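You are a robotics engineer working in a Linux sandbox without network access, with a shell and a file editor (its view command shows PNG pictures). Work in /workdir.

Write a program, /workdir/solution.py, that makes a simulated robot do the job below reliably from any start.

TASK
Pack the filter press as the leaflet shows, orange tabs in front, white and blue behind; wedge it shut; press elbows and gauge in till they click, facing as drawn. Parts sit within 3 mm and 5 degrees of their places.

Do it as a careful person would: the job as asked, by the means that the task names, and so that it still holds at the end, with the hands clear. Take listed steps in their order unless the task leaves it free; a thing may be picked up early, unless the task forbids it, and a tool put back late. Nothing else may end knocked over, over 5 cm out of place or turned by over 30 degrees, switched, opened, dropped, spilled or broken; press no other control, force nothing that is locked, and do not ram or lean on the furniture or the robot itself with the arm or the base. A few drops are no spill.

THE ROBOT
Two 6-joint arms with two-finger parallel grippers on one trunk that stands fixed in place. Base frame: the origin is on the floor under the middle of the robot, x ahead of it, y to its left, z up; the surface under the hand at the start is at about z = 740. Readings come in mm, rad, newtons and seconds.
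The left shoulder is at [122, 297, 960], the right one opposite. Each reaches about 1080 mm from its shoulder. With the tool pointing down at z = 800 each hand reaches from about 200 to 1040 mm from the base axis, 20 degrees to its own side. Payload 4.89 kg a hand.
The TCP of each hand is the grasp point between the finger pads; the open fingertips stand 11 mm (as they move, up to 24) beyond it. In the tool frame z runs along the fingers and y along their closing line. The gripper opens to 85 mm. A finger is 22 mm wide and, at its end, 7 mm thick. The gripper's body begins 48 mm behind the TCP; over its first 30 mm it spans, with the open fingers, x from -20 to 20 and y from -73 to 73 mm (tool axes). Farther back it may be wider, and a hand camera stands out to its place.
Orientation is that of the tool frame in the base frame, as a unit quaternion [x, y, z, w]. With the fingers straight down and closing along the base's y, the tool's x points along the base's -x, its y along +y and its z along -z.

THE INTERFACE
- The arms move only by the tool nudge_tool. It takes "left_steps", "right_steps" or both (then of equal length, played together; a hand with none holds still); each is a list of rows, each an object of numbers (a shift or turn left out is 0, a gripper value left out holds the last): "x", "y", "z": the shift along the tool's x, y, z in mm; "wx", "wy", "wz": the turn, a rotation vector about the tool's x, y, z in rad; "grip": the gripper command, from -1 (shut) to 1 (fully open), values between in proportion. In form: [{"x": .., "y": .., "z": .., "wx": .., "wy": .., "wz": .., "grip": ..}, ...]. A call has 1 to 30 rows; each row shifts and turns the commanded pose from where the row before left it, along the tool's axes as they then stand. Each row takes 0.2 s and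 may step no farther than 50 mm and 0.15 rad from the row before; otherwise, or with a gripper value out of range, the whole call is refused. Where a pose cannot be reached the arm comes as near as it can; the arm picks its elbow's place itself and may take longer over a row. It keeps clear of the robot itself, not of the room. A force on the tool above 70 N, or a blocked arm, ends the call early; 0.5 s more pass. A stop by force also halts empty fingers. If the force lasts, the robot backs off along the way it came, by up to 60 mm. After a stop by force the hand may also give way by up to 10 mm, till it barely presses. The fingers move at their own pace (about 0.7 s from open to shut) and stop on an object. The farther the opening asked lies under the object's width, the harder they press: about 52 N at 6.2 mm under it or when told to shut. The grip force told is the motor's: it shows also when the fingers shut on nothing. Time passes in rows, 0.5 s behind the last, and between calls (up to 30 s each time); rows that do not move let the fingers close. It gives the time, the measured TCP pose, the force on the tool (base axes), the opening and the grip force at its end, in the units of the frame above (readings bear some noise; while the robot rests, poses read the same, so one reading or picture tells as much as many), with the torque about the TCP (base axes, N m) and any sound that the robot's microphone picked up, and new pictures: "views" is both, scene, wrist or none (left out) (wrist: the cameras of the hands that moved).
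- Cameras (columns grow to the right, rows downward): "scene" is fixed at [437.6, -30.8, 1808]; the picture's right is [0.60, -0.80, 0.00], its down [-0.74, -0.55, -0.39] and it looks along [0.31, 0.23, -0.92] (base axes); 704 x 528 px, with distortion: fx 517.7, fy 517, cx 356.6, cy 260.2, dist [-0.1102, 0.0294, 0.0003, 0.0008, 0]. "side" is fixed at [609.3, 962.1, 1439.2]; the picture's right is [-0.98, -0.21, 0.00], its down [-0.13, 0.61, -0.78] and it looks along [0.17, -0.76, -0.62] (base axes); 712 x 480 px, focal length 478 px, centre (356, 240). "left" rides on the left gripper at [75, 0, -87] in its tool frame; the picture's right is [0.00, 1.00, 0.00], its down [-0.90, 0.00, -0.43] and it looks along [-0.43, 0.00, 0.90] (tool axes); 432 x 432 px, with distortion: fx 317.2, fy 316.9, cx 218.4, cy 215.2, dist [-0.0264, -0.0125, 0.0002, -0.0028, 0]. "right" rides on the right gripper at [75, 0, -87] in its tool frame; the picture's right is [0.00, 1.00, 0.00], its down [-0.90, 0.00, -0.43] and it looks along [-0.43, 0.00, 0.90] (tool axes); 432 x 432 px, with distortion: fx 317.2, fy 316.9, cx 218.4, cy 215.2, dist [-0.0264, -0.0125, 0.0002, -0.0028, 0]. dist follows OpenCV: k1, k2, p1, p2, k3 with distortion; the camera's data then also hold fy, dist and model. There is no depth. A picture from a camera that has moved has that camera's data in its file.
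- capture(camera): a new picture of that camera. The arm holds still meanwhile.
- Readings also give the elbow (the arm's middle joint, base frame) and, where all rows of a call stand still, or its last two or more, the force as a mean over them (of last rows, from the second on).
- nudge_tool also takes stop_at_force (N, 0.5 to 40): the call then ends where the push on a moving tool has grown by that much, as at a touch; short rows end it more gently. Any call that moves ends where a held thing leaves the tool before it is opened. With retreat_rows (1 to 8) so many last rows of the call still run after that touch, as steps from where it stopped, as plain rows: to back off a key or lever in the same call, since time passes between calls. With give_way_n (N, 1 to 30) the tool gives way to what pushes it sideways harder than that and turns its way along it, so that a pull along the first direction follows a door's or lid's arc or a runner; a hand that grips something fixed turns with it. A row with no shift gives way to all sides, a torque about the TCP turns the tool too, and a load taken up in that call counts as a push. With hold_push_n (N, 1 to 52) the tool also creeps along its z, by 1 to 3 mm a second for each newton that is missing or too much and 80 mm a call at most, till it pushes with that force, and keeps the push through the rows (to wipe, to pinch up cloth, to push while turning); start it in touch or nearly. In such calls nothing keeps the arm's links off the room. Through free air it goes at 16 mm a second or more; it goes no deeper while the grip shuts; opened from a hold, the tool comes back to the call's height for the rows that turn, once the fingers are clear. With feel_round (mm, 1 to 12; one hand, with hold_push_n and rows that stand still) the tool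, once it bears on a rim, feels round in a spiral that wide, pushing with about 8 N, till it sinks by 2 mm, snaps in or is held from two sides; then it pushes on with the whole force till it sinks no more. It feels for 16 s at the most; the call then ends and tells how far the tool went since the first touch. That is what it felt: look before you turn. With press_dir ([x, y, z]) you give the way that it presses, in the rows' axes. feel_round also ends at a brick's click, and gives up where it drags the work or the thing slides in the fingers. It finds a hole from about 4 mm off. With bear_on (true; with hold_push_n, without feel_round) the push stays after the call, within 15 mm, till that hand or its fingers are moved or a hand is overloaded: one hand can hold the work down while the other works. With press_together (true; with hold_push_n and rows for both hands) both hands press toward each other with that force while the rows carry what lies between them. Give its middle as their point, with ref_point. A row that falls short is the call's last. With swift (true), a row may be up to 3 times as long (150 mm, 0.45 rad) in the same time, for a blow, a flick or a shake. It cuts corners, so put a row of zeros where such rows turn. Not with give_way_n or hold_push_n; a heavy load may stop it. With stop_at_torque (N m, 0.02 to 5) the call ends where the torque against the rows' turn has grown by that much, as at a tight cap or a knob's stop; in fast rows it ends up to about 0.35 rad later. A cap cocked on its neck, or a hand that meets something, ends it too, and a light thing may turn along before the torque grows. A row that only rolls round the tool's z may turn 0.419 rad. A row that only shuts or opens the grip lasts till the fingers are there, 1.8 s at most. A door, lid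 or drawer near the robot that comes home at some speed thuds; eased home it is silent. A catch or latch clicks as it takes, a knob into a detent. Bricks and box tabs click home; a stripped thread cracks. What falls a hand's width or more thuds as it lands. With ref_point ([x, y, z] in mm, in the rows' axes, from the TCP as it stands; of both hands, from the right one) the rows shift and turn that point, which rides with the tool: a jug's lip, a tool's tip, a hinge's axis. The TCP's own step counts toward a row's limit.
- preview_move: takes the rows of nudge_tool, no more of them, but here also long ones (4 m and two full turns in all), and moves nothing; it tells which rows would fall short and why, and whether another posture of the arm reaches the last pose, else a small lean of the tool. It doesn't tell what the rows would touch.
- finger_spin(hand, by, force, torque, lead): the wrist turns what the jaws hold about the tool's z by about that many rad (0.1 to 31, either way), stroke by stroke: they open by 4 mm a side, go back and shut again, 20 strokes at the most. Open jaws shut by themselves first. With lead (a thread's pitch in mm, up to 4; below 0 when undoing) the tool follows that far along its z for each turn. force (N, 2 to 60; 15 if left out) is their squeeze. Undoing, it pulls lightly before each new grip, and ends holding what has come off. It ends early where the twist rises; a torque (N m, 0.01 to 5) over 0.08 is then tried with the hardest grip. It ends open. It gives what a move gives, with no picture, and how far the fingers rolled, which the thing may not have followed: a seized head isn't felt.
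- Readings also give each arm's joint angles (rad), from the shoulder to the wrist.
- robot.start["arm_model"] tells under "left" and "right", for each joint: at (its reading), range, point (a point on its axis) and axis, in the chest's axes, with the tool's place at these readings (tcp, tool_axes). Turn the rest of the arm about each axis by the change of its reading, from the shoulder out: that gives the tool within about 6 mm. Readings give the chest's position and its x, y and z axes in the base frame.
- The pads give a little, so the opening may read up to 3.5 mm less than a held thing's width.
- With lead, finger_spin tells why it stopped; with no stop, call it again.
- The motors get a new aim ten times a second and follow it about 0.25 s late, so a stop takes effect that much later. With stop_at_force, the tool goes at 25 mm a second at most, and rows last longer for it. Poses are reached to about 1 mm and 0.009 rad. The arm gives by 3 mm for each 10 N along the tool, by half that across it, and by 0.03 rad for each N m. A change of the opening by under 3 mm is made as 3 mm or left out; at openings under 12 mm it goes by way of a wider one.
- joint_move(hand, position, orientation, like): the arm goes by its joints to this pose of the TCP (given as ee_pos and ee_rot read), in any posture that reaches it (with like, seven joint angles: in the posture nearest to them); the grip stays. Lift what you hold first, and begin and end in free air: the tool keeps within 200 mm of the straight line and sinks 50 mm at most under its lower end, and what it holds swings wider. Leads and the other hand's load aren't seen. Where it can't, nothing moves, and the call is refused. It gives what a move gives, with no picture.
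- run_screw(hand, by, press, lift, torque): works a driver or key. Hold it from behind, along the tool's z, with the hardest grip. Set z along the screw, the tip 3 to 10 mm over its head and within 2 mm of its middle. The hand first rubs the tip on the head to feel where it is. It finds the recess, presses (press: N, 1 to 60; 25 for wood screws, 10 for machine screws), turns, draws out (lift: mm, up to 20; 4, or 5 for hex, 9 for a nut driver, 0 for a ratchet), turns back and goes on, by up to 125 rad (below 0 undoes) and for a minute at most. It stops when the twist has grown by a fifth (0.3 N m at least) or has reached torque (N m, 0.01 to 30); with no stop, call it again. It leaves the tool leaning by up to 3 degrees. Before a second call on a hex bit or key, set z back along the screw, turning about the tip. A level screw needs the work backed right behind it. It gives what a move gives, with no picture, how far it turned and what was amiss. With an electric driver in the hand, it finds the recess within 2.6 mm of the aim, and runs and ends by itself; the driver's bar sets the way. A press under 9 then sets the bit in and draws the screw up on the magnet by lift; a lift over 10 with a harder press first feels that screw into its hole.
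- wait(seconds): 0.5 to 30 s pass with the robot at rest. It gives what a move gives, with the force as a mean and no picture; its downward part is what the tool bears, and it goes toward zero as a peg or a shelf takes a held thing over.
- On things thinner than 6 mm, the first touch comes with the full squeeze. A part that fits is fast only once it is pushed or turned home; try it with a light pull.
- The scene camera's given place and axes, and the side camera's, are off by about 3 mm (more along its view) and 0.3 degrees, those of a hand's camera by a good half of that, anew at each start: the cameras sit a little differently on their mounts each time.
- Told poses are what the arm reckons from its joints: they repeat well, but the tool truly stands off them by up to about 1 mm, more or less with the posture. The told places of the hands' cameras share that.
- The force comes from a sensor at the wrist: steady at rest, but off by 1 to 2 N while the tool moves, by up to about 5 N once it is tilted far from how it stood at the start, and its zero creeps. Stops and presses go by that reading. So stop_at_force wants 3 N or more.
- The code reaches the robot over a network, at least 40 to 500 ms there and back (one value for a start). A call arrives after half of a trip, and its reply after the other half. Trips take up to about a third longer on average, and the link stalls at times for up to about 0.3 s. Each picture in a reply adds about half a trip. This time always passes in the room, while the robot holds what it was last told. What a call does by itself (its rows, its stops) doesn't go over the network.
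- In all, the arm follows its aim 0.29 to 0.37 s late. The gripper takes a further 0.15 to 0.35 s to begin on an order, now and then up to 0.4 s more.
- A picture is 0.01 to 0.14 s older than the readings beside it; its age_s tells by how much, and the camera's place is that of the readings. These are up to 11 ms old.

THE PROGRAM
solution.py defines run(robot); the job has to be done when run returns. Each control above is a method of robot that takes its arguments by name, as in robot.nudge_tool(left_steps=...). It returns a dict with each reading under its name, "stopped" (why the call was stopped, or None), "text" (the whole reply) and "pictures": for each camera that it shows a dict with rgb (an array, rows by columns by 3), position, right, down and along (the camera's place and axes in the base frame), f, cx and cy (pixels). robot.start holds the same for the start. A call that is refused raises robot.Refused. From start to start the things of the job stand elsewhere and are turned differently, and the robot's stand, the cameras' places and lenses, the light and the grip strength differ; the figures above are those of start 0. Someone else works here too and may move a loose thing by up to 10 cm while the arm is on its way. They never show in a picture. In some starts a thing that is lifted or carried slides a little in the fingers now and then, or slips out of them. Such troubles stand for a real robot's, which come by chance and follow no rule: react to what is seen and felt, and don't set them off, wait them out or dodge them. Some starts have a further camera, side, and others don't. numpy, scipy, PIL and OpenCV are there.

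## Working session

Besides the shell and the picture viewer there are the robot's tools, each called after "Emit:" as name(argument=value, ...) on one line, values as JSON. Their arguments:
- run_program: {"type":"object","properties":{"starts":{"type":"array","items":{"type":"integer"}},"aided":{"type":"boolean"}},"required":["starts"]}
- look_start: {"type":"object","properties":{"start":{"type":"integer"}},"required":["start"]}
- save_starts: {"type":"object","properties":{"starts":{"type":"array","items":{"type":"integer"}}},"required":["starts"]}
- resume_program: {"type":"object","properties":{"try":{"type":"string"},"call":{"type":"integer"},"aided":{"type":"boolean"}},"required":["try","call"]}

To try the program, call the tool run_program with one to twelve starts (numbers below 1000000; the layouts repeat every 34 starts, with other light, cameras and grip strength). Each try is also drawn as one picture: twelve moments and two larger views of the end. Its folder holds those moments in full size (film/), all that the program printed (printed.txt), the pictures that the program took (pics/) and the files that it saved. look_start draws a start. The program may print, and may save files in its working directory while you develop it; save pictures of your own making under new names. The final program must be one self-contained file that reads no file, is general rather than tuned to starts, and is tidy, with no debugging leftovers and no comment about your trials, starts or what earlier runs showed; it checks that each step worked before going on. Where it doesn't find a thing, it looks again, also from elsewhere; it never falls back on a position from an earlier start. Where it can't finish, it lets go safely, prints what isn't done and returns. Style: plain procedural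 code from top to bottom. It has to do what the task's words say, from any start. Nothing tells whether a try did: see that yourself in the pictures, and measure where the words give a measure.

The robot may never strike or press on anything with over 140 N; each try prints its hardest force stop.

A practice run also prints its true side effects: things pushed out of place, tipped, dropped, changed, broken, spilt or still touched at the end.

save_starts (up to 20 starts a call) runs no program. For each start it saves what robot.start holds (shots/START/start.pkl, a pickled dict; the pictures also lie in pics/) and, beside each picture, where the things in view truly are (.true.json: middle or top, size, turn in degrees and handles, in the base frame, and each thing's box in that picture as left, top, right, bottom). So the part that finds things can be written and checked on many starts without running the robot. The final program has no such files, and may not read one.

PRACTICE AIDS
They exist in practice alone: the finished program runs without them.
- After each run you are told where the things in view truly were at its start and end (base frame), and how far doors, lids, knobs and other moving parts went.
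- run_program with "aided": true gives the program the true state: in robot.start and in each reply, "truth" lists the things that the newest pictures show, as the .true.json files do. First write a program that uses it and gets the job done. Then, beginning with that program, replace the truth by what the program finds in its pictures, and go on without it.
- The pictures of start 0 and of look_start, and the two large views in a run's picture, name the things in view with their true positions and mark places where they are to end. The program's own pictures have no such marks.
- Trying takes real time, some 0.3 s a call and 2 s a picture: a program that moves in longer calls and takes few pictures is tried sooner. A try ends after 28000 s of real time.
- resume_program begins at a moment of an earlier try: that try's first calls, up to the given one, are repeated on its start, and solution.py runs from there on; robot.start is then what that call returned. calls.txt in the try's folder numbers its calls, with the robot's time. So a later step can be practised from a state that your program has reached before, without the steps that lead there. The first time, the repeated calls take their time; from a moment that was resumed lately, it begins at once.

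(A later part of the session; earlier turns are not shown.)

Emit:
run_program(starts=[102,105,108,111,114,117,120,123,126,129,132,135])

```text
start 102: the program ran to its end; ended at 918 s after 336 calls; force stops 0; side effects: none; picture: runs/019_start102/film.png
truly, at the start (base frame, mm): filter press stand middle [650.0, 129.0, 793.0], turned 85.0 degrees; white filter plate middle [855.0, -152.0, 812.0], turned -91.0 degrees; orange cake frame middle [789.0, 396.0, 812.0], turned -92.0 degrees; blue wash plate middle [855.0, -190.0, 812.0], turned -91.0 degrees; orange cake frame middle [790.0, 434.0, 812.0], turned -92.0 degrees; white filter plate middle [856.0, -114.0, 812.0], turned 89.0 degrees; orange cake frame middle [791.0, 472.0, 812.0], turned 88.0 degrees; blue wash plate middle [857.0, -76.0, 812.0], turned -91.0 degrees; orange cake frame middle [793.0, 510.0, 812.0], turned -92.0 degrees; white filter plate middle [858.0, 0.0, 812.0], turned -91.0 degrees; orange cake frame middle [794.0, 548.0, 812.0], turned -92.0 degrees; blue wash plate middle [858.0, -38.0, 812.0], turned -91.0 degrees; press follower middle [795.0, 586.0, 812.0], turned -92.0 degrees; closing wedge middle [854.0, -228.0, 812.0], turned -91.0 degrees; red feed elbow middle [895.0, 173.0, 747.0], turned 86.0 degrees; blue filtrate elbow middle [659.0, 549.0, 747.0], turned 77.0 degrees
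truly, at the end (base frame, mm): filter press stand middle [650.0, 129.0, 793.0], turned 85.0 degrees; white filter plate middle [648.0, 107.0, 812.0], turned 85.0 degrees; orange cake frame middle [653.0, 149.0, 812.0], turned 85.0 degrees; blue wash plate middle [646.0, 79.0, 812.0], turned 85.0 degrees; orange cake frame middle [650.0, 121.0, 812.0], turned 85.0 degrees; white filter plate middle [644.0, 51.0, 812.0], turned 85.0 degrees; orange cake frame middle [655.0, 177.0, 812.0], turned 85.0 degrees; blue wash plate middle [651.0, 135.0, 812.0], turned 85.0 degrees; orange cake frame middle [647.0, 93.0, 812.0], turned 85.0 degrees; white filter plate middle [653.0, 163.0, 812.0], turned 85.0 degrees; orange cake frame middle [645.0, 65.0, 812.0], turned 85.0 degrees; blue wash plate middle [655.0, 191.0, 812.0], turned 85.0 degrees; press follower middle [658.0, 206.0, 812.0], turned 85.0 degrees; closing wedge middle [659.0, 226.0, 812.0], turned 85.0 degrees; red feed elbow middle [664.0, -21.0, 820.0], turned 85.0 degrees; blue filtrate elbow middle [612.0, -16.0, 820.0], turned 85.0 degrees
The press is packed, wedged and fitted.
w0.7/0.2 o0.5/0.7 b0.4/0.2 o0.9/0.0 w0.7/0.3 o0.1/0.4 b0.3/0.3 o0.7/0.2 w0.5/0.3 o0.4/0.2 b1.5/0.5 f0.9/0.2 w0.4/0.3 r0.5/0.3 b1.0/0.1 g0.8/1.3

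start 105: the program ran to its end; ended at 1009 s after 350 calls; force stops 0; side effects: none; picture: runs/019_start105/film.png
truly, at the start (base frame, mm): filter press stand middle [489.0, -20.0, 793.0], turned -90.0 degrees; white filter plate middle [692.0, -399.0, 812.0], turned -98.0 degrees; orange cake frame middle [699.0, 167.0, 812.0], turned -79.0 degrees; blue wash plate middle [687.0, -437.0, 812.0], turned -98.0 degrees; orange cake frame middle [692.0, 205.0, 812.0], turned -79.0 degrees; white filter plate middle [697.0, -361.0, 812.0], turned 82.0 degrees; orange cake frame middle [684.0, 242.0, 812.0], turned 101.0 degrees; blue wash plate middle [702.0, -324.0, 812.0], turned -98.0 degrees; orange cake frame middle [677.0, 279.0, 812.0], turned -79.0 degrees; white filter plate middle [712.0, -248.0, 812.0], turned -98.0 degrees; orange cake frame middle [669.0, 317.0, 812.0], turned -79.0 degrees; blue wash plate middle [707.0, -286.0, 812.0], turned -98.0 degrees; press follower middle [662.0, 354.0, 812.0], turned -79.0 degrees; closing wedge middle [682.0, -474.0, 812.0], turned -98.0 degrees; red feed elbow middle [510.0, 467.0, 747.0], turned 2.0 degrees; blue filtrate elbow middle [644.0, 88.0, 747.0], turned -122.0 degrees
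truly, at the end (base frame, mm): filter press stand middle [489.0, -20.0, 793.0], turned -90.0 degrees; white filter plate middle [489.0, -54.0, 812.0], turned -90.0 degrees; orange cake frame middle [489.0, 44.0, 812.0], turned -90.0 degrees; blue wash plate middle [488.0, -82.0, 812.0], turned -90.0 degrees; orange cake frame middle [488.0, 16.0, 812.0], turned -90.0 degrees; white filter plate middle [488.0, 2.0, 812.0], turned -90.0 degrees; orange cake frame middle [488.0, -68.0, 812.0], turned -90.0 degrees; blue wash plate middle [488.0, -26.0, 812.0], turned -90.0 degrees; orange cake frame middle [488.0, -12.0, 812.0], turned -90.0 degrees; white filter plate middle [490.0, 58.0, 812.0], turned -90.0 degrees; orange cake frame middle [488.0, -40.0, 812.0], turned -90.0 degrees; blue wash plate middle [488.0, 30.0, 812.0], turned -90.0 degrees; press follower middle [489.0, -98.0, 812.0], turned -90.0 degrees; closing wedge middle [489.0, -118.0, 812.0], turned -90.0 degrees; red feed elbow middle [464.0, 128.0, 820.0], turned -91.0 degrees; blue filtrate elbow middle [515.0, 127.0, 820.0], turned -90.0 degrees
The press is packed, wedged and fitted.
w0.5/1.1 o0.3/0.6 b0.7/0.6 o0.9/0.3 w1.0/0.4 o0.8/0.1 b1.0/0.4 o0.7/0.3 w0.3/0.4 o0.4/0.2 b0.5/0.4 f1.1/1.8 w0.7/0.2 r0.6/0.8 b0.4/0.8 g1.1/0.7

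start 108: the program ran to its end; ended at 858 s after 354 calls; force stops 0; side effects: none; picture: runs/019_start108/film.png
truly, at the start (base frame, mm): filter press stand middle [589.0, 42.0, 793.0], turned -13.0 degrees; white filter plate middle [561.0, -302.0, 812.0], turned -88.0 degrees; orange cake frame middle [698.0, 188.0, 812.0], turned -80.0 degrees; blue wash plate middle [563.0, -340.0, 812.0], turned -88.0 degrees; orange cake frame middle [692.0, 226.0, 812.0], turned -80.0 degrees; white filter plate middle [560.0, -264.0, 812.0], turned 92.0 degrees; orange cake frame middle [685.0, 263.0, 812.0], turned 100.0 degrees; blue wash plate middle [558.0, -226.0, 812.0], turned -88.0 degrees; orange cake frame middle [679.0, 300.0, 812.0], turned -80.0 degrees; white filter plate middle [555.0, -150.0, 812.0], turned -88.0 degrees; orange cake frame middle [673.0, 338.0, 812.0], turned -80.0 degrees; blue wash plate middle [557.0, -188.0, 812.0], turned -88.0 degrees; press follower middle [666.0, 375.0, 812.0], turned -80.0 degrees; closing wedge middle [564.0, -378.0, 812.0], turned -88.0 degrees; red feed elbow middle [539.0, 211.0, 747.0], turned 161.0 degrees; blue filtrate elbow middle [429.0, 305.0, 747.0], turned -154.0 degrees
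truly, at the end (base frame, mm): filter press stand middle [589.0, 42.0, 793.0], turned -13.0 degrees; white filter plate middle [622.0, 33.0, 812.0], turned -13.0 degrees; orange cake frame middle [527.0, 57.0, 812.0], turned -13.0 degrees; blue wash plate middle [649.0, 27.0, 812.0], turned -13.0 degrees; orange cake frame middle [554.0, 51.0, 812.0], turned -13.0 degrees; white filter plate middle [568.0, 47.0, 812.0], turned -13.0 degrees; orange cake frame middle [636.0, 31.0, 812.0], turned -13.0 degrees; blue wash plate middle [541.0, 54.0, 812.0], turned -13.0 degrees; orange cake frame middle [581.0, 44.0, 812.0], turned -13.0 degrees; white filter plate middle [513.0, 60.0, 812.0], turned -13.0 degrees; orange cake frame middle [609.0, 37.0, 812.0], turned -13.0 degrees; blue wash plate middle [595.0, 41.0, 812.0], turned -13.0 degrees; press follower middle [665.0, 23.0, 812.0], turned -13.0 degrees; closing wedge middle [685.0, 19.0, 812.0], turned -14.0 degrees; red feed elbow middle [439.0, 50.0, 820.0], turned -14.0 degrees; blue filtrate elbow middle [451.0, 101.0, 820.0], turned -13.0 degrees
The press is packed, wedged and fitted.
w0.6/0.2 o0.4/0.1 b0.7/0.3 o0.6/0.1 w0.5/0.2 o0.9/0.1 b0.8/0.4 o0.2/0.3 w1.1/0.5 o0.3/0.1 b0.6/0.2 f1.5/1.2 w0.6/0.4 r0.5/0.3 b0.9/1.3 g1.1/0.4

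start 111: the program ran to its end; ended at 972 s after 364 calls; force stops 0; side effects: none; picture: runs/019_start111/film.png
truly, at the start (base frame, mm): filter press stand middle [750.0, 92.0, 793.0], turned -85.0 degrees; white filter plate middle [798.0, -309.0, 812.0], turned -80.0 degrees; orange cake frame middle [747.0, 302.0, 812.0], turned -84.0 degrees; blue wash plate middle [804.0, -347.0, 812.0], turned -80.0 degrees; orange cake frame middle [744.0, 339.0, 812.0], turned -84.0 degrees; white filter plate middle [791.0, -272.0, 812.0], turned 100.0 degrees; orange cake frame middle [740.0, 377.0, 812.0], turned 96.0 degrees; blue wash plate middle [785.0, -234.0, 812.0], turned -80.0 degrees; orange cake frame middle [736.0, 415.0, 812.0], turned -84.0 degrees; white filter plate middle [772.0, -160.0, 812.0], turned -80.0 degrees; orange cake frame middle [732.0, 453.0, 812.0], turned -84.0 degrees; blue wash plate middle [778.0, -197.0, 812.0], turned -80.0 degrees; press follower middle [728.0, 491.0, 812.0], turned -84.0 degrees; closing wedge middle [810.0, -384.0, 812.0], turned -80.0 degrees; red feed elbow middle [851.0, 282.0, 747.0], turned 75.0 degrees; blue filtrate elbow middle [596.0, 90.0, 747.0], turned 69.0 degrees
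truly, at the end (base frame, mm): filter press stand middle [750.0, 92.0, 793.0], turned -85.0 degrees; white filter plate middle [744.0, 169.0, 812.0], turned -85.0 degrees; orange cake frame middle [745.0, 155.0, 812.0], turned -85.0 degrees; blue wash plate middle [747.0, 141.0, 812.0], turned -85.0 degrees; orange cake frame middle [750.0, 100.0, 812.0], turned -85.0 degrees; white filter plate middle [748.0, 113.0, 812.0], turned -85.0 degrees; orange cake frame middle [747.0, 127.0, 812.0], turned -85.0 degrees; blue wash plate middle [752.0, 86.0, 812.0], turned -85.0 degrees; orange cake frame middle [752.0, 72.0, 812.0], turned -85.0 degrees; white filter plate middle [754.0, 58.0, 812.0], turned -85.0 degrees; orange cake frame middle [754.0, 44.0, 812.0], turned -85.0 degrees; blue wash plate middle [756.0, 30.0, 812.0], turned -85.0 degrees; press follower middle [758.0, 14.0, 812.0], turned -85.0 degrees; closing wedge middle [759.0, -6.0, 812.0], turned -85.0 degrees; red feed elbow middle [711.0, 236.0, 820.0], turned -86.0 degrees; blue filtrate elbow middle [763.0, 241.0, 820.0], turned -85.0 degrees
Trying again: the left hand missed the gauge.
Trying again: the gauge is not where it was.
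The press is packed, wedged and fitted.
w0.6/0.1 o0.6/0.4 b0.9/0.1 o0.7/0.6 w0.8/0.5 o0.6/0.6 b0.9/0.3 o0.9/1.7 w0.4/0.2 o0.6/0.2 b0.3/0.2 f0.8/0.5 w0.9/0.4 r0.5/1.9 b0.4/0.5 g0.6/0.4

start 114: the program ran to its end; ended at 838 s after 335 calls; force stops 0; side effects: none; picture: runs/019_start114/film.png
truly, at the start (base frame, mm): filter press stand middle [691.0, -14.0, 793.0], turned -84.0 degrees; white filter plate middle [623.0, -400.0, 812.0], turned -107.0 degrees; orange cake frame middle [653.0, 224.0, 812.0], turned -89.0 degrees; blue wash plate middle [612.0, -436.0, 812.0], turned -107.0 degrees; orange cake frame middle [653.0, 262.0, 812.0], turned -89.0 degrees; white filter plate middle [635.0, -364.0, 812.0], turned 73.0 degrees; orange cake frame middle [652.0, 300.0, 812.0], turned 91.0 degrees; blue wash plate middle [646.0, -328.0, 812.0], turned -107.0 degrees; orange cake frame middle [651.0, 338.0, 812.0], turned -89.0 degrees; white filter plate middle [669.0, -255.0, 812.0], turned -107.0 degrees; orange cake frame middle [650.0, 376.0, 812.0], turned -89.0 degrees; blue wash plate middle [658.0, -291.0, 812.0], turned -107.0 degrees; press follower middle [650.0, 414.0, 812.0], turned -89.0 degrees; closing wedge middle [601.0, -473.0, 812.0], turned -107.0 degrees; red feed elbow middle [878.0, 203.0, 747.0], turned 152.0 degrees; blue filtrate elbow middle [516.0, -80.0, 747.0], turned 6.0 degrees
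truly, at the end (base frame, mm): filter press stand middle [691.0, -14.0, 793.0], turned -84.0 degrees; white filter plate middle [690.0, 8.0, 812.0], turned -84.0 degrees; orange cake frame middle [684.0, 50.0, 812.0], turned -84.0 degrees; blue wash plate middle [699.0, -76.0, 812.0], turned -84.0 degrees; orange cake frame middle [687.0, 22.0, 812.0], turned -84.0 degrees; white filter plate middle [695.0, -48.0, 812.0], turned -84.0 degrees; orange cake frame middle [691.0, -6.0, 812.0], turned -84.0 degrees; blue wash plate middle [693.0, -20.0, 812.0], turned -84.0 degrees; orange cake frame middle [694.0, -34.0, 812.0], turned -84.0 degrees; white filter plate middle [684.0, 64.0, 812.0], turned -84.0 degrees; orange cake frame middle [697.0, -62.0, 812.0], turned -84.0 degrees; blue wash plate middle [686.0, 36.0, 812.0], turned -84.0 degrees; press follower middle [701.0, -92.0, 812.0], turned -84.0 degrees; closing wedge middle [703.0, -112.0, 812.0], turned -84.0 degrees; red feed elbow middle [650.0, 130.0, 820.0], turned -84.0 degrees; blue filtrate elbow middle [701.0, 136.0, 820.0], turned -83.0 degrees
The press is packed, wedged and fitted.
w0.9/0.4 o0.8/0.3 b0.4/0.3 o0.6/0.5 w1.0/0.4 o0.8/0.5 b0.7/0.5 o0.1/0.4 w0.4/0.6 o0.5/0.3 b0.7/0.3 f0.7/0.5 w0.5/0.4 r0.2/0.7 b0.5/0.2 g0.3/0.3

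start 117: the program ran to its end; ended at 1054 s after 363 calls; force stops 0; side effects: none; picture: runs/019_start117/film.png
truly, at the start (base frame, mm): filter press stand middle [854.0, -19.0, 793.0], turned -83.0 degrees; white filter plate middle [681.0, -408.0, 812.0], turned -97.0 degrees; orange cake frame middle [862.0, 231.0, 812.0], turned -89.0 degrees; blue wash plate middle [676.0, -445.0, 812.0], turned -97.0 degrees; orange cake frame middle [861.0, 268.0, 812.0], turned -89.0 degrees; white filter plate middle [685.0, -370.0, 812.0], turned 83.0 degrees; orange cake frame middle [860.0, 306.0, 812.0], turned 91.0 degrees; blue wash plate middle [690.0, -332.0, 812.0], turned -97.0 degrees; orange cake frame middle [860.0, 344.0, 812.0], turned -89.0 degrees; white filter plate middle [699.0, -257.0, 812.0], turned -97.0 degrees; orange cake frame middle [859.0, 382.0, 812.0], turned -89.0 degrees; blue wash plate middle [694.0, -295.0, 812.0], turned -97.0 degrees; press follower middle [858.0, 420.0, 812.0], turned -89.0 degrees; closing wedge middle [672.0, -483.0, 812.0], turned -97.0 degrees; red feed elbow middle [672.0, -16.0, 747.0], turned 70.0 degrees; blue filtrate elbow middle [673.0, 74.0, 747.0], turned 60.0 degrees
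truly, at the end (base frame, mm): filter press stand middle [854.0, -19.0, 793.0], turned -83.0 degrees; white filter plate middle [852.0, 3.0, 812.0], turned -83.0 degrees; orange cake frame middle [857.0, -39.0, 812.0], turned -83.0 degrees; blue wash plate middle [856.0, -25.0, 812.0], turned -83.0 degrees; orange cake frame middle [850.0, 17.0, 812.0], turned -83.0 degrees; white filter plate middle [859.0, -53.0, 812.0], turned -83.0 degrees; orange cake frame middle [861.0, -66.0, 812.0], turned -83.0 degrees; blue wash plate middle [848.0, 31.0, 812.0], turned -83.0 degrees; orange cake frame middle [847.0, 45.0, 812.0], turned -83.0 degrees; white filter plate middle [845.0, 59.0, 812.0], turned -83.0 degrees; orange cake frame middle [854.0, -11.0, 812.0], turned -83.0 degrees; blue wash plate middle [862.0, -80.0, 812.0], turned -83.0 degrees; press follower middle [865.0, -96.0, 812.0], turned -82.0 degrees; closing wedge middle [867.0, -116.0, 812.0], turned -82.0 degrees; red feed elbow middle [809.0, 124.0, 820.0], turned -84.0 degrees; blue filtrate elbow middle [860.0, 131.0, 820.0], turned -83.0 degrees
The press is packed, wedged and fitted.
w0.4/0.5 o0.3/0.5 b0.2/0.6 o0.4/0.3 w0.3/0.2 o0.1/0.6 b0.1/0.9 o0.2/0.5 w0.4/0.4 o0.6/0.6 b1.7/2.4 f0.4/0.4 w0.8/0.3 r0.3/1.7 b1.1/2.0 g0.7/1.6

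start 120: the program ran to its end; ended at 993 s after 357 calls; force stops 0; side effects: none; picture: runs/019_start120/film.png
truly, at the start (base frame, mm): filter press stand middle [716.0, 93.0, 793.0], turned -161.0 degrees; white filter plate middle [722.0, -231.0, 812.0], turned -81.0 degrees; orange cake frame middle [784.0, 249.0, 812.0], turned -89.0 degrees; blue wash plate middle [727.0, -268.0, 812.0], turned -81.0 degrees; orange cake frame middle [784.0, 287.0, 812.0], turned -89.0 degrees; white filter plate middle [716.0, -193.0, 812.0], turned 99.0 degrees; orange cake frame middle [783.0, 325.0, 812.0], turned 91.0 degrees; blue wash plate middle [711.0, -156.0, 812.0], turned -81.0 degrees; orange cake frame middle [782.0, 363.0, 812.0], turned -89.0 degrees; white filter plate middle [699.0, -80.0, 812.0], turned -81.0 degrees; orange cake frame middle [781.0, 401.0, 812.0], turned -89.0 degrees; blue wash plate middle [705.0, -118.0, 812.0], turned -81.0 degrees; press follower middle [780.0, 439.0, 812.0], turned -89.0 degrees; closing wedge middle [733.0, -306.0, 812.0], turned -81.0 degrees; red feed elbow middle [897.0, 475.0, 747.0], turned 11.0 degrees; blue filtrate elbow middle [607.0, 502.0, 747.0], turned -135.0 degrees
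truly, at the end (base frame, mm): filter press stand middle [716.0, 93.0, 793.0], turned -161.0 degrees; white filter plate middle [684.0, 81.0, 812.0], turned -161.0 degrees; orange cake frame middle [671.0, 76.0, 812.0], turned -161.0 degrees; blue wash plate middle [764.0, 108.0, 812.0], turned -161.0 degrees; orange cake frame middle [724.0, 94.0, 812.0], turned -161.0 degrees; white filter plate middle [737.0, 99.0, 812.0], turned -161.0 degrees; orange cake frame middle [698.0, 85.0, 812.0], turned -161.0 degrees; blue wash plate middle [658.0, 71.0, 812.0], turned -161.0 degrees; orange cake frame middle [750.0, 105.0, 812.0], turned -161.0 degrees; white filter plate middle [790.0, 118.0, 812.0], turned -161.0 degrees; orange cake frame middle [777.0, 113.0, 812.0], turned -161.0 degrees; blue wash plate middle [711.0, 90.0, 812.0], turned -161.0 degrees; press follower middle [643.0, 66.0, 812.0], turned -160.0 degrees; closing wedge middle [624.0, 59.0, 812.0], turned -160.0 degrees; red feed elbow middle [847.0, 167.0, 820.0], turned -157.0 degrees; blue filtrate elbow middle [864.0, 118.0, 820.0], turned -160.0 degrees
The press is packed, wedged and fitted.
w0.3/0.8 o0.9/0.6 b0.8/0.5 o0.8/0.3 w0.8/1.6 o0.7/0.7 b0.5/1.1 o0.5/0.6 w0.3/0.3 o0.2/0.3 b0.5/0.3 f0.5/0.1 w0.4/0.1 r0.4/2.3 b0.4/1.6 g0.3/0.3

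start 123: the program ran to its end; ended at 963 s after 340 calls; force stops 0; side effects: none; picture: runs/019_start123/film.png
truly, at the start (base frame, mm): filter press stand middle [746.0, -22.0, 793.0], turned -86.0 degrees; white filter plate middle [770.0, -418.0, 812.0], turned -116.0 degrees; orange cake frame middle [798.0, 207.0, 812.0], turned -105.0 degrees; blue wash plate middle [753.0, -452.0, 812.0], turned -116.0 degrees; orange cake frame middle [808.0, 243.0, 812.0], turned -105.0 degrees; white filter plate middle [787.0, -384.0, 812.0], turned 64.0 degrees; orange cake frame middle [817.0, 280.0, 812.0], turned 75.0 degrees; blue wash plate middle [804.0, -350.0, 812.0], turned -116.0 degrees; orange cake frame middle [827.0, 317.0, 812.0], turned -105.0 degrees; white filter plate middle [838.0, -282.0, 812.0], turned -116.0 degrees; orange cake frame middle [836.0, 354.0, 812.0], turned -105.0 degrees; blue wash plate middle [821.0, -316.0, 812.0], turned -116.0 degrees; press follower middle [846.0, 391.0, 812.0], turned -105.0 degrees; closing wedge middle [736.0, -486.0, 812.0], turned -116.0 degrees; red feed elbow middle [907.0, -1.0, 747.0], turned 147.0 degrees; blue filtrate elbow middle [630.0, 53.0, 747.0], turned 162.0 degrees
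truly, at the end (base frame, mm): filter press stand middle [746.0, -22.0, 793.0], turned -86.0 degrees; white filter plate middle [745.0, 0.0, 812.0], turned -86.0 degrees; orange cake frame middle [744.0, 14.0, 812.0], turned -86.0 degrees; blue wash plate middle [751.0, -84.0, 812.0], turned -86.0 degrees; orange cake frame middle [745.0, -14.0, 812.0], turned -86.0 degrees; white filter plate middle [749.0, -56.0, 812.0], turned -86.0 degrees; orange cake frame middle [741.0, 42.0, 812.0], turned -86.0 degrees; blue wash plate middle [747.0, -28.0, 812.0], turned -86.0 degrees; orange cake frame middle [748.0, -42.0, 812.0], turned -86.0 degrees; white filter plate middle [739.0, 55.0, 812.0], turned -86.0 degrees; orange cake frame middle [750.0, -70.0, 812.0], turned -86.0 degrees; blue wash plate middle [743.0, 28.0, 812.0], turned -86.0 degrees; press follower middle [752.0, -100.0, 812.0], turned -86.0 degrees; closing wedge middle [754.0, -120.0, 812.0], turned -86.0 degrees; red feed elbow middle [709.0, 123.0, 820.0], turned -85.0 degrees; blue filtrate elbow middle [760.0, 127.0, 820.0], turned -85.0 degrees
The press is packed, wedged and fitted.
w0.8/1.1 o0.4/0.5 b1.1/0.8 o0.9/0.4 w0.6/0.5 o0.3/0.2 b0.4/0.6 o0.4/0.7 w0.4/0.5 o0.6/0.3 b0.1/0.6 f0.4/0.4 w0.5/0.5 r0.5/0.6 b1.4/0.5 g0.6/0.5

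start 126: the program ran to its end; ended at 1499 s after 526 calls; force stops 0; side effects: none; picture: runs/019_start126/film.png
truly, at the start (base frame, mm): filter press stand middle [649.0, -31.0, 793.0], turned -90.0 degrees; white filter plate middle [672.0, -391.0, 812.0], turned -116.0 degrees; orange cake frame middle [743.0, 204.0, 812.0], turned -77.0 degrees; blue wash plate middle [655.0, -425.0, 812.0], turned -116.0 degrees; orange cake frame middle [734.0, 241.0, 812.0], turned -77.0 degrees; white filter plate middle [689.0, -357.0, 812.0], turned 64.0 degrees; orange cake frame middle [726.0, 278.0, 812.0], turned 103.0 degrees; blue wash plate middle [705.0, -323.0, 812.0], turned -116.0 degrees; orange cake frame middle [717.0, 315.0, 812.0], turned -77.0 degrees; white filter plate middle [739.0, -254.0, 812.0], turned -116.0 degrees; orange cake frame middle [708.0, 352.0, 812.0], turned -77.0 degrees; blue wash plate middle [722.0, -288.0, 812.0], turned -116.0 degrees; press follower middle [700.0, 389.0, 812.0], turned -77.0 degrees; closing wedge middle [639.0, -459.0, 812.0], turned -116.0 degrees; red feed elbow middle [484.0, 203.0, 747.0], turned 81.0 degrees; blue filtrate elbow middle [522.0, 59.0, 747.0], turned 156.0 degrees
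truly, at the end (base frame, mm): filter press stand middle [649.0, -31.0, 793.0], turned -90.0 degrees; white filter plate middle [650.0, -10.0, 812.0], turned -90.0 degrees; orange cake frame middle [650.0, 32.0, 812.0], turned -90.0 degrees; blue wash plate middle [649.0, -94.0, 812.0], turned -90.0 degrees; orange cake frame middle [650.0, 4.0, 812.0], turned -90.0 degrees; white filter plate middle [650.0, -66.0, 812.0], turned -90.0 degrees; orange cake frame middle [649.0, -80.0, 812.0], turned -90.0 degrees; blue wash plate middle [650.0, -38.0, 812.0], turned -90.0 degrees; orange cake frame middle [650.0, -24.0, 812.0], turned -90.0 degrees; white filter plate middle [650.0, 46.0, 812.0], turned -90.0 degrees; orange cake frame middle [650.0, -52.0, 812.0], turned -90.0 degrees; blue wash plate middle [650.0, 18.0, 812.0], turned -90.0 degrees; press follower middle [649.0, -110.0, 812.0], turned -90.0 degrees; closing wedge middle [647.0, -130.0, 812.0], turned -90.0 degrees; red feed elbow middle [624.0, 117.0, 820.0], turned -91.0 degrees; blue filtrate elbow middle [676.0, 116.0, 820.0], turned -91.0 degrees
Trying again: the gauge does not come loose.
Giving up: the gauge is not found.
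Not in place: gauge (part 16).
w0.4/0.9 o0.6/0.7 b0.4/0.9 o0.3/0.4 w0.4/0.6 o0.6/0.7 b0.5/0.9 o0.3/0.1 w0.8/0.3 o0.6/0.6 b0.2/0.8 f0.2/0.5 w0.3/0.3 r0.4/1.0 b0.3/0.4

start 129: the program ran to its end; ended at 922 s after 350 calls; force stops 0; side effects: none; picture: runs/019_start129/film.png
truly, at the start (base frame, mm): filter press stand middle [793.0, 64.0, 793.0], turned 178.0 degrees; white filter plate middle [747.0, -213.0, 812.0], turned -111.0 degrees; orange cake frame middle [873.0, 304.0, 812.0], turned -95.0 degrees; blue wash plate middle [733.0, -248.0, 812.0], turned -111.0 degrees; orange cake frame middle [876.0, 342.0, 812.0], turned -95.0 degrees; white filter plate middle [760.0, -177.0, 812.0], turned 69.0 degrees; orange cake frame middle [879.0, 379.0, 812.0], turned 85.0 degrees; blue wash plate middle [774.0, -142.0, 812.0], turned -111.0 degrees; orange cake frame middle [883.0, 417.0, 812.0], turned -95.0 degrees; white filter plate middle [800.0, -70.0, 812.0], turned -111.0 degrees; orange cake frame middle [886.0, 455.0, 812.0], turned -95.0 degrees; blue wash plate middle [787.0, -106.0, 812.0], turned -111.0 degrees; press follower middle [889.0, 493.0, 812.0], turned -95.0 degrees; closing wedge middle [720.0, -284.0, 812.0], turned -111.0 degrees; red feed elbow middle [770.0, 258.0, 747.0], turned 172.0 degrees; blue filtrate elbow middle [735.0, 515.0, 747.0], turned -68.0 degrees
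truly, at the end (base frame, mm): filter press stand middle [793.0, 64.0, 793.0], turned 178.0 degrees; white filter plate middle [871.0, 61.0, 812.0], turned 178.0 degrees; orange cake frame middle [773.0, 66.0, 812.0], turned 178.0 degrees; blue wash plate middle [843.0, 62.0, 812.0], turned 178.0 degrees; orange cake frame middle [801.0, 64.0, 812.0], turned 178.0 degrees; white filter plate middle [759.0, 65.0, 812.0], turned 178.0 degrees; orange cake frame middle [745.0, 66.0, 812.0], turned 178.0 degrees; blue wash plate middle [731.0, 66.0, 812.0], turned 178.0 degrees; orange cake frame middle [857.0, 62.0, 812.0], turned 178.0 degrees; white filter plate middle [815.0, 64.0, 812.0], turned 178.0 degrees; orange cake frame middle [829.0, 64.0, 812.0], turned 178.0 degrees; blue wash plate middle [787.0, 64.0, 812.0], turned 178.0 degrees; press follower middle [715.0, 67.0, 812.0], turned 178.0 degrees; closing wedge middle [694.0, 68.0, 812.0], turned 178.0 degrees; red feed elbow middle [941.0, 84.0, 820.0], turned 177.0 degrees; blue filtrate elbow middle [939.0, 32.0, 820.0], turned 175.0 degrees
The press is packed, wedged and fitted.
w0.3/0.3 o0.5/0.3 b0.5/0.2 o1.0/0.2 w0.3/0.2 o0.2/0.2 b0.4/0.6 o0.9/0.6 w0.7/0.7 o0.7/0.3 b0.8/0.1 f0.8/0.2 w0.7/0.3 r0.5/0.3 b0.2/2.4 g0.9/0.9

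start 132: the program ran to its end; ended at 915 s after 354 calls; force stops 0; side effects: none; picture: runs/019_start132/film.png
truly, at the start (base frame, mm): filter press stand middle [829.0, 76.0, 793.0], turned -93.0 degrees; white filter plate middle [771.0, -319.0, 812.0], turned -91.0 degrees; orange cake frame middle [819.0, 349.0, 812.0], turned -106.0 degrees; blue wash plate middle [770.0, -357.0, 812.0], turned -91.0 degrees; orange cake frame middle [830.0, 386.0, 812.0], turned -106.0 degrees; white filter plate middle [771.0, -281.0, 812.0], turned 89.0 degrees; orange cake frame middle [840.0, 422.0, 812.0], turned 74.0 degrees; blue wash plate middle [772.0, -243.0, 812.0], turned -91.0 degrees; orange cake frame middle [850.0, 459.0, 812.0], turned -106.0 degrees; white filter plate middle [773.0, -167.0, 812.0], turned -91.0 degrees; orange cake frame middle [860.0, 495.0, 812.0], turned -106.0 degrees; blue wash plate middle [772.0, -205.0, 812.0], turned -91.0 degrees; press follower middle [871.0, 532.0, 812.0], turned -106.0 degrees; closing wedge middle [770.0, -395.0, 812.0], turned -91.0 degrees; red feed elbow middle [709.0, 155.0, 747.0], turned -14.0 degrees; blue filtrate elbow middle [629.0, 393.0, 747.0], turned 90.0 degrees
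truly, at the end (base frame, mm): filter press stand middle [829.0, 76.0, 793.0], turned -93.0 degrees; white filter plate middle [831.0, 98.0, 812.0], turned -93.0 degrees; orange cake frame middle [827.0, 28.0, 812.0], turned -93.0 degrees; blue wash plate middle [828.0, 70.0, 812.0], turned -93.0 degrees; orange cake frame middle [828.0, 56.0, 812.0], turned -93.0 degrees; white filter plate middle [827.0, 42.0, 812.0], turned -93.0 degrees; orange cake frame middle [832.0, 140.0, 812.0], turned -93.0 degrees; blue wash plate middle [832.0, 126.0, 812.0], turned -93.0 degrees; orange cake frame middle [828.0, 84.0, 812.0], turned -93.0 degrees; white filter plate middle [833.0, 154.0, 812.0], turned -93.0 degrees; orange cake frame middle [830.0, 112.0, 812.0], turned -93.0 degrees; blue wash plate middle [826.0, 14.0, 812.0], turned -93.0 degrees; press follower middle [825.0, -2.0, 812.0], turned -93.0 degrees; closing wedge middle [823.0, -23.0, 812.0], turned -94.0 degrees; red feed elbow middle [811.0, 225.0, 820.0], turned -94.0 degrees; blue filtrate elbow middle [863.0, 222.0, 820.0], turned -93.0 degrees
The press is packed, wedged and fitted.
w0.6/1.4 o0.3/0.6 b0.9/0.2 o0.3/0.3 w0.9/0.6 o0.7/0.4 b0.4/0.6 o0.3/0.2 w0.3/0.4 o0.6/0.3 b0.9/0.9 f0.8/1.1 w0.8/0.5 r0.4/0.5 b0.2/1.2 g0.8/0.6

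start 135: the program ran to its end; ended at 934 s after 355 calls; force stops 0; side effects: none; picture: runs/019_start135/film.png
truly, at the start (base frame, mm): filter press stand middle [755.0, 25.0, 793.0], turned -87.0 degrees; white filter plate middle [695.0, -346.0, 812.0], turned -88.0 degrees; orange cake frame middle [684.0, 294.0, 812.0], turned -91.0 degrees; blue wash plate middle [696.0, -384.0, 812.0], turned -88.0 degrees; orange cake frame middle [685.0, 332.0, 812.0], turned -91.0 degrees; white filter plate middle [693.0, -308.0, 812.0], turned 92.0 degrees; orange cake frame middle [686.0, 370.0, 812.0], turned 89.0 degrees; blue wash plate middle [692.0, -270.0, 812.0], turned -88.0 degrees; orange cake frame middle [686.0, 408.0, 812.0], turned -91.0 degrees; white filter plate middle [689.0, -194.0, 812.0], turned -88.0 degrees; orange cake frame middle [687.0, 446.0, 812.0], turned -91.0 degrees; blue wash plate middle [691.0, -232.0, 812.0], turned -88.0 degrees; press follower middle [688.0, 484.0, 812.0], turned -91.0 degrees; closing wedge middle [698.0, -422.0, 812.0], turned -88.0 degrees; red feed elbow middle [807.0, 286.0, 747.0], turned 76.0 degrees; blue filtrate elbow middle [777.0, 374.0, 747.0], turned -55.0 degrees
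truly, at the end (base frame, mm): filter press stand middle [755.0, 25.0, 793.0], turned -87.0 degrees; white filter plate middle [753.0, 47.0, 812.0], turned -87.0 degrees; orange cake frame middle [753.0, 61.0, 812.0], turned -87.0 degrees; blue wash plate middle [752.0, 75.0, 812.0], turned -87.0 degrees; orange cake frame middle [754.0, 33.0, 812.0], turned -87.0 degrees; white filter plate middle [751.0, 103.0, 812.0], turned -87.0 degrees; orange cake frame middle [752.0, 89.0, 812.0], turned -87.0 degrees; blue wash plate middle [759.0, -37.0, 812.0], turned -87.0 degrees; orange cake frame middle [756.0, 5.0, 812.0], turned -87.0 degrees; white filter plate middle [757.0, -9.0, 812.0], turned -87.0 degrees; orange cake frame middle [757.0, -23.0, 812.0], turned -87.0 degrees; blue wash plate middle [756.0, 19.0, 812.0], turned -87.0 degrees; press follower middle [760.0, -53.0, 812.0], turned -87.0 degrees; closing wedge middle [760.0, -73.0, 812.0], turned -87.0 degrees; red feed elbow middle [721.0, 171.0, 820.0], turned -88.0 degrees; blue filtrate elbow middle [773.0, 174.0, 820.0], turned -88.0 degrees
The press is packed, wedged and fitted.
w0.3/0.5 o0.8/0.5 b0.1/0.2 o0.5/0.2 w0.4/0.3 o0.9/0.4 b0.4/0.2 o0.4/0.3 w0.3/0.3 o0.5/0.2 b0.6/0.4 f0.9/0.3 w0.5/0.6 r0.5/1.3 b0.4/0.7 g0.5/0.7
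```

```bash
cd /workdir; ls; wc -l src/*; cat tmp/build.sh; cat tmp/lg.sh
```

```text
pics
runs
shots
solution.py
src
start0
tmp
   312 src/p1_geometry.py
   379 src/p2_vision.py
   303 src/p3_motion.py
   417 src/p4_looking.py
   292 src/p5_planning.py
   325 src/p6_handling.py
   143 src/p9_main.py
  2171 total
#!/bin/bash
# build.sh [dev files...]
cd /workdir; cat src/p[0-9]_*.py "$@" > solution.py; python3 -m pyflakes solution.py 2>/dev/null; python3 -c "compile(open('solution.py').read(),'s','exec')"; wc -l solution.py
#!/bin/bash
# lg.sh RUN:START FROMCALL TOCALL [width]
r=${1%:*}; s=${1#*:}; f=$(printf "/workdir/runs/%03d_start%s/log.txt" $r $s)
awk -v a=$2 -v b=$3 '{c=substr($0,2,index($0,"]"))+0; if(c>=a&&c<=b)print}' $f | sed -E 's/^\[ *([0-9]+) +[0-9]+s +[0-9]+c\] */\1 /; s/; the commanded pose.*//; s/stopped in row ([0-9]+) \([a-z]+ hand\):/STOP\1/; s/the force on the tool changed by as much as was asked/force/; s/the (left|right) tool went since the first touch:/went/; s/'"'"'//g; s/stop_at_force/saf/; s/ -> .* z \[.*\]$//; s/it sank and bears again, or is held from two sides/sank/' | grep -v "^[0-9]* photo\|^[0-9]* look pts\|track bar\|rack \[" | cut -c1-${4:-170}
```

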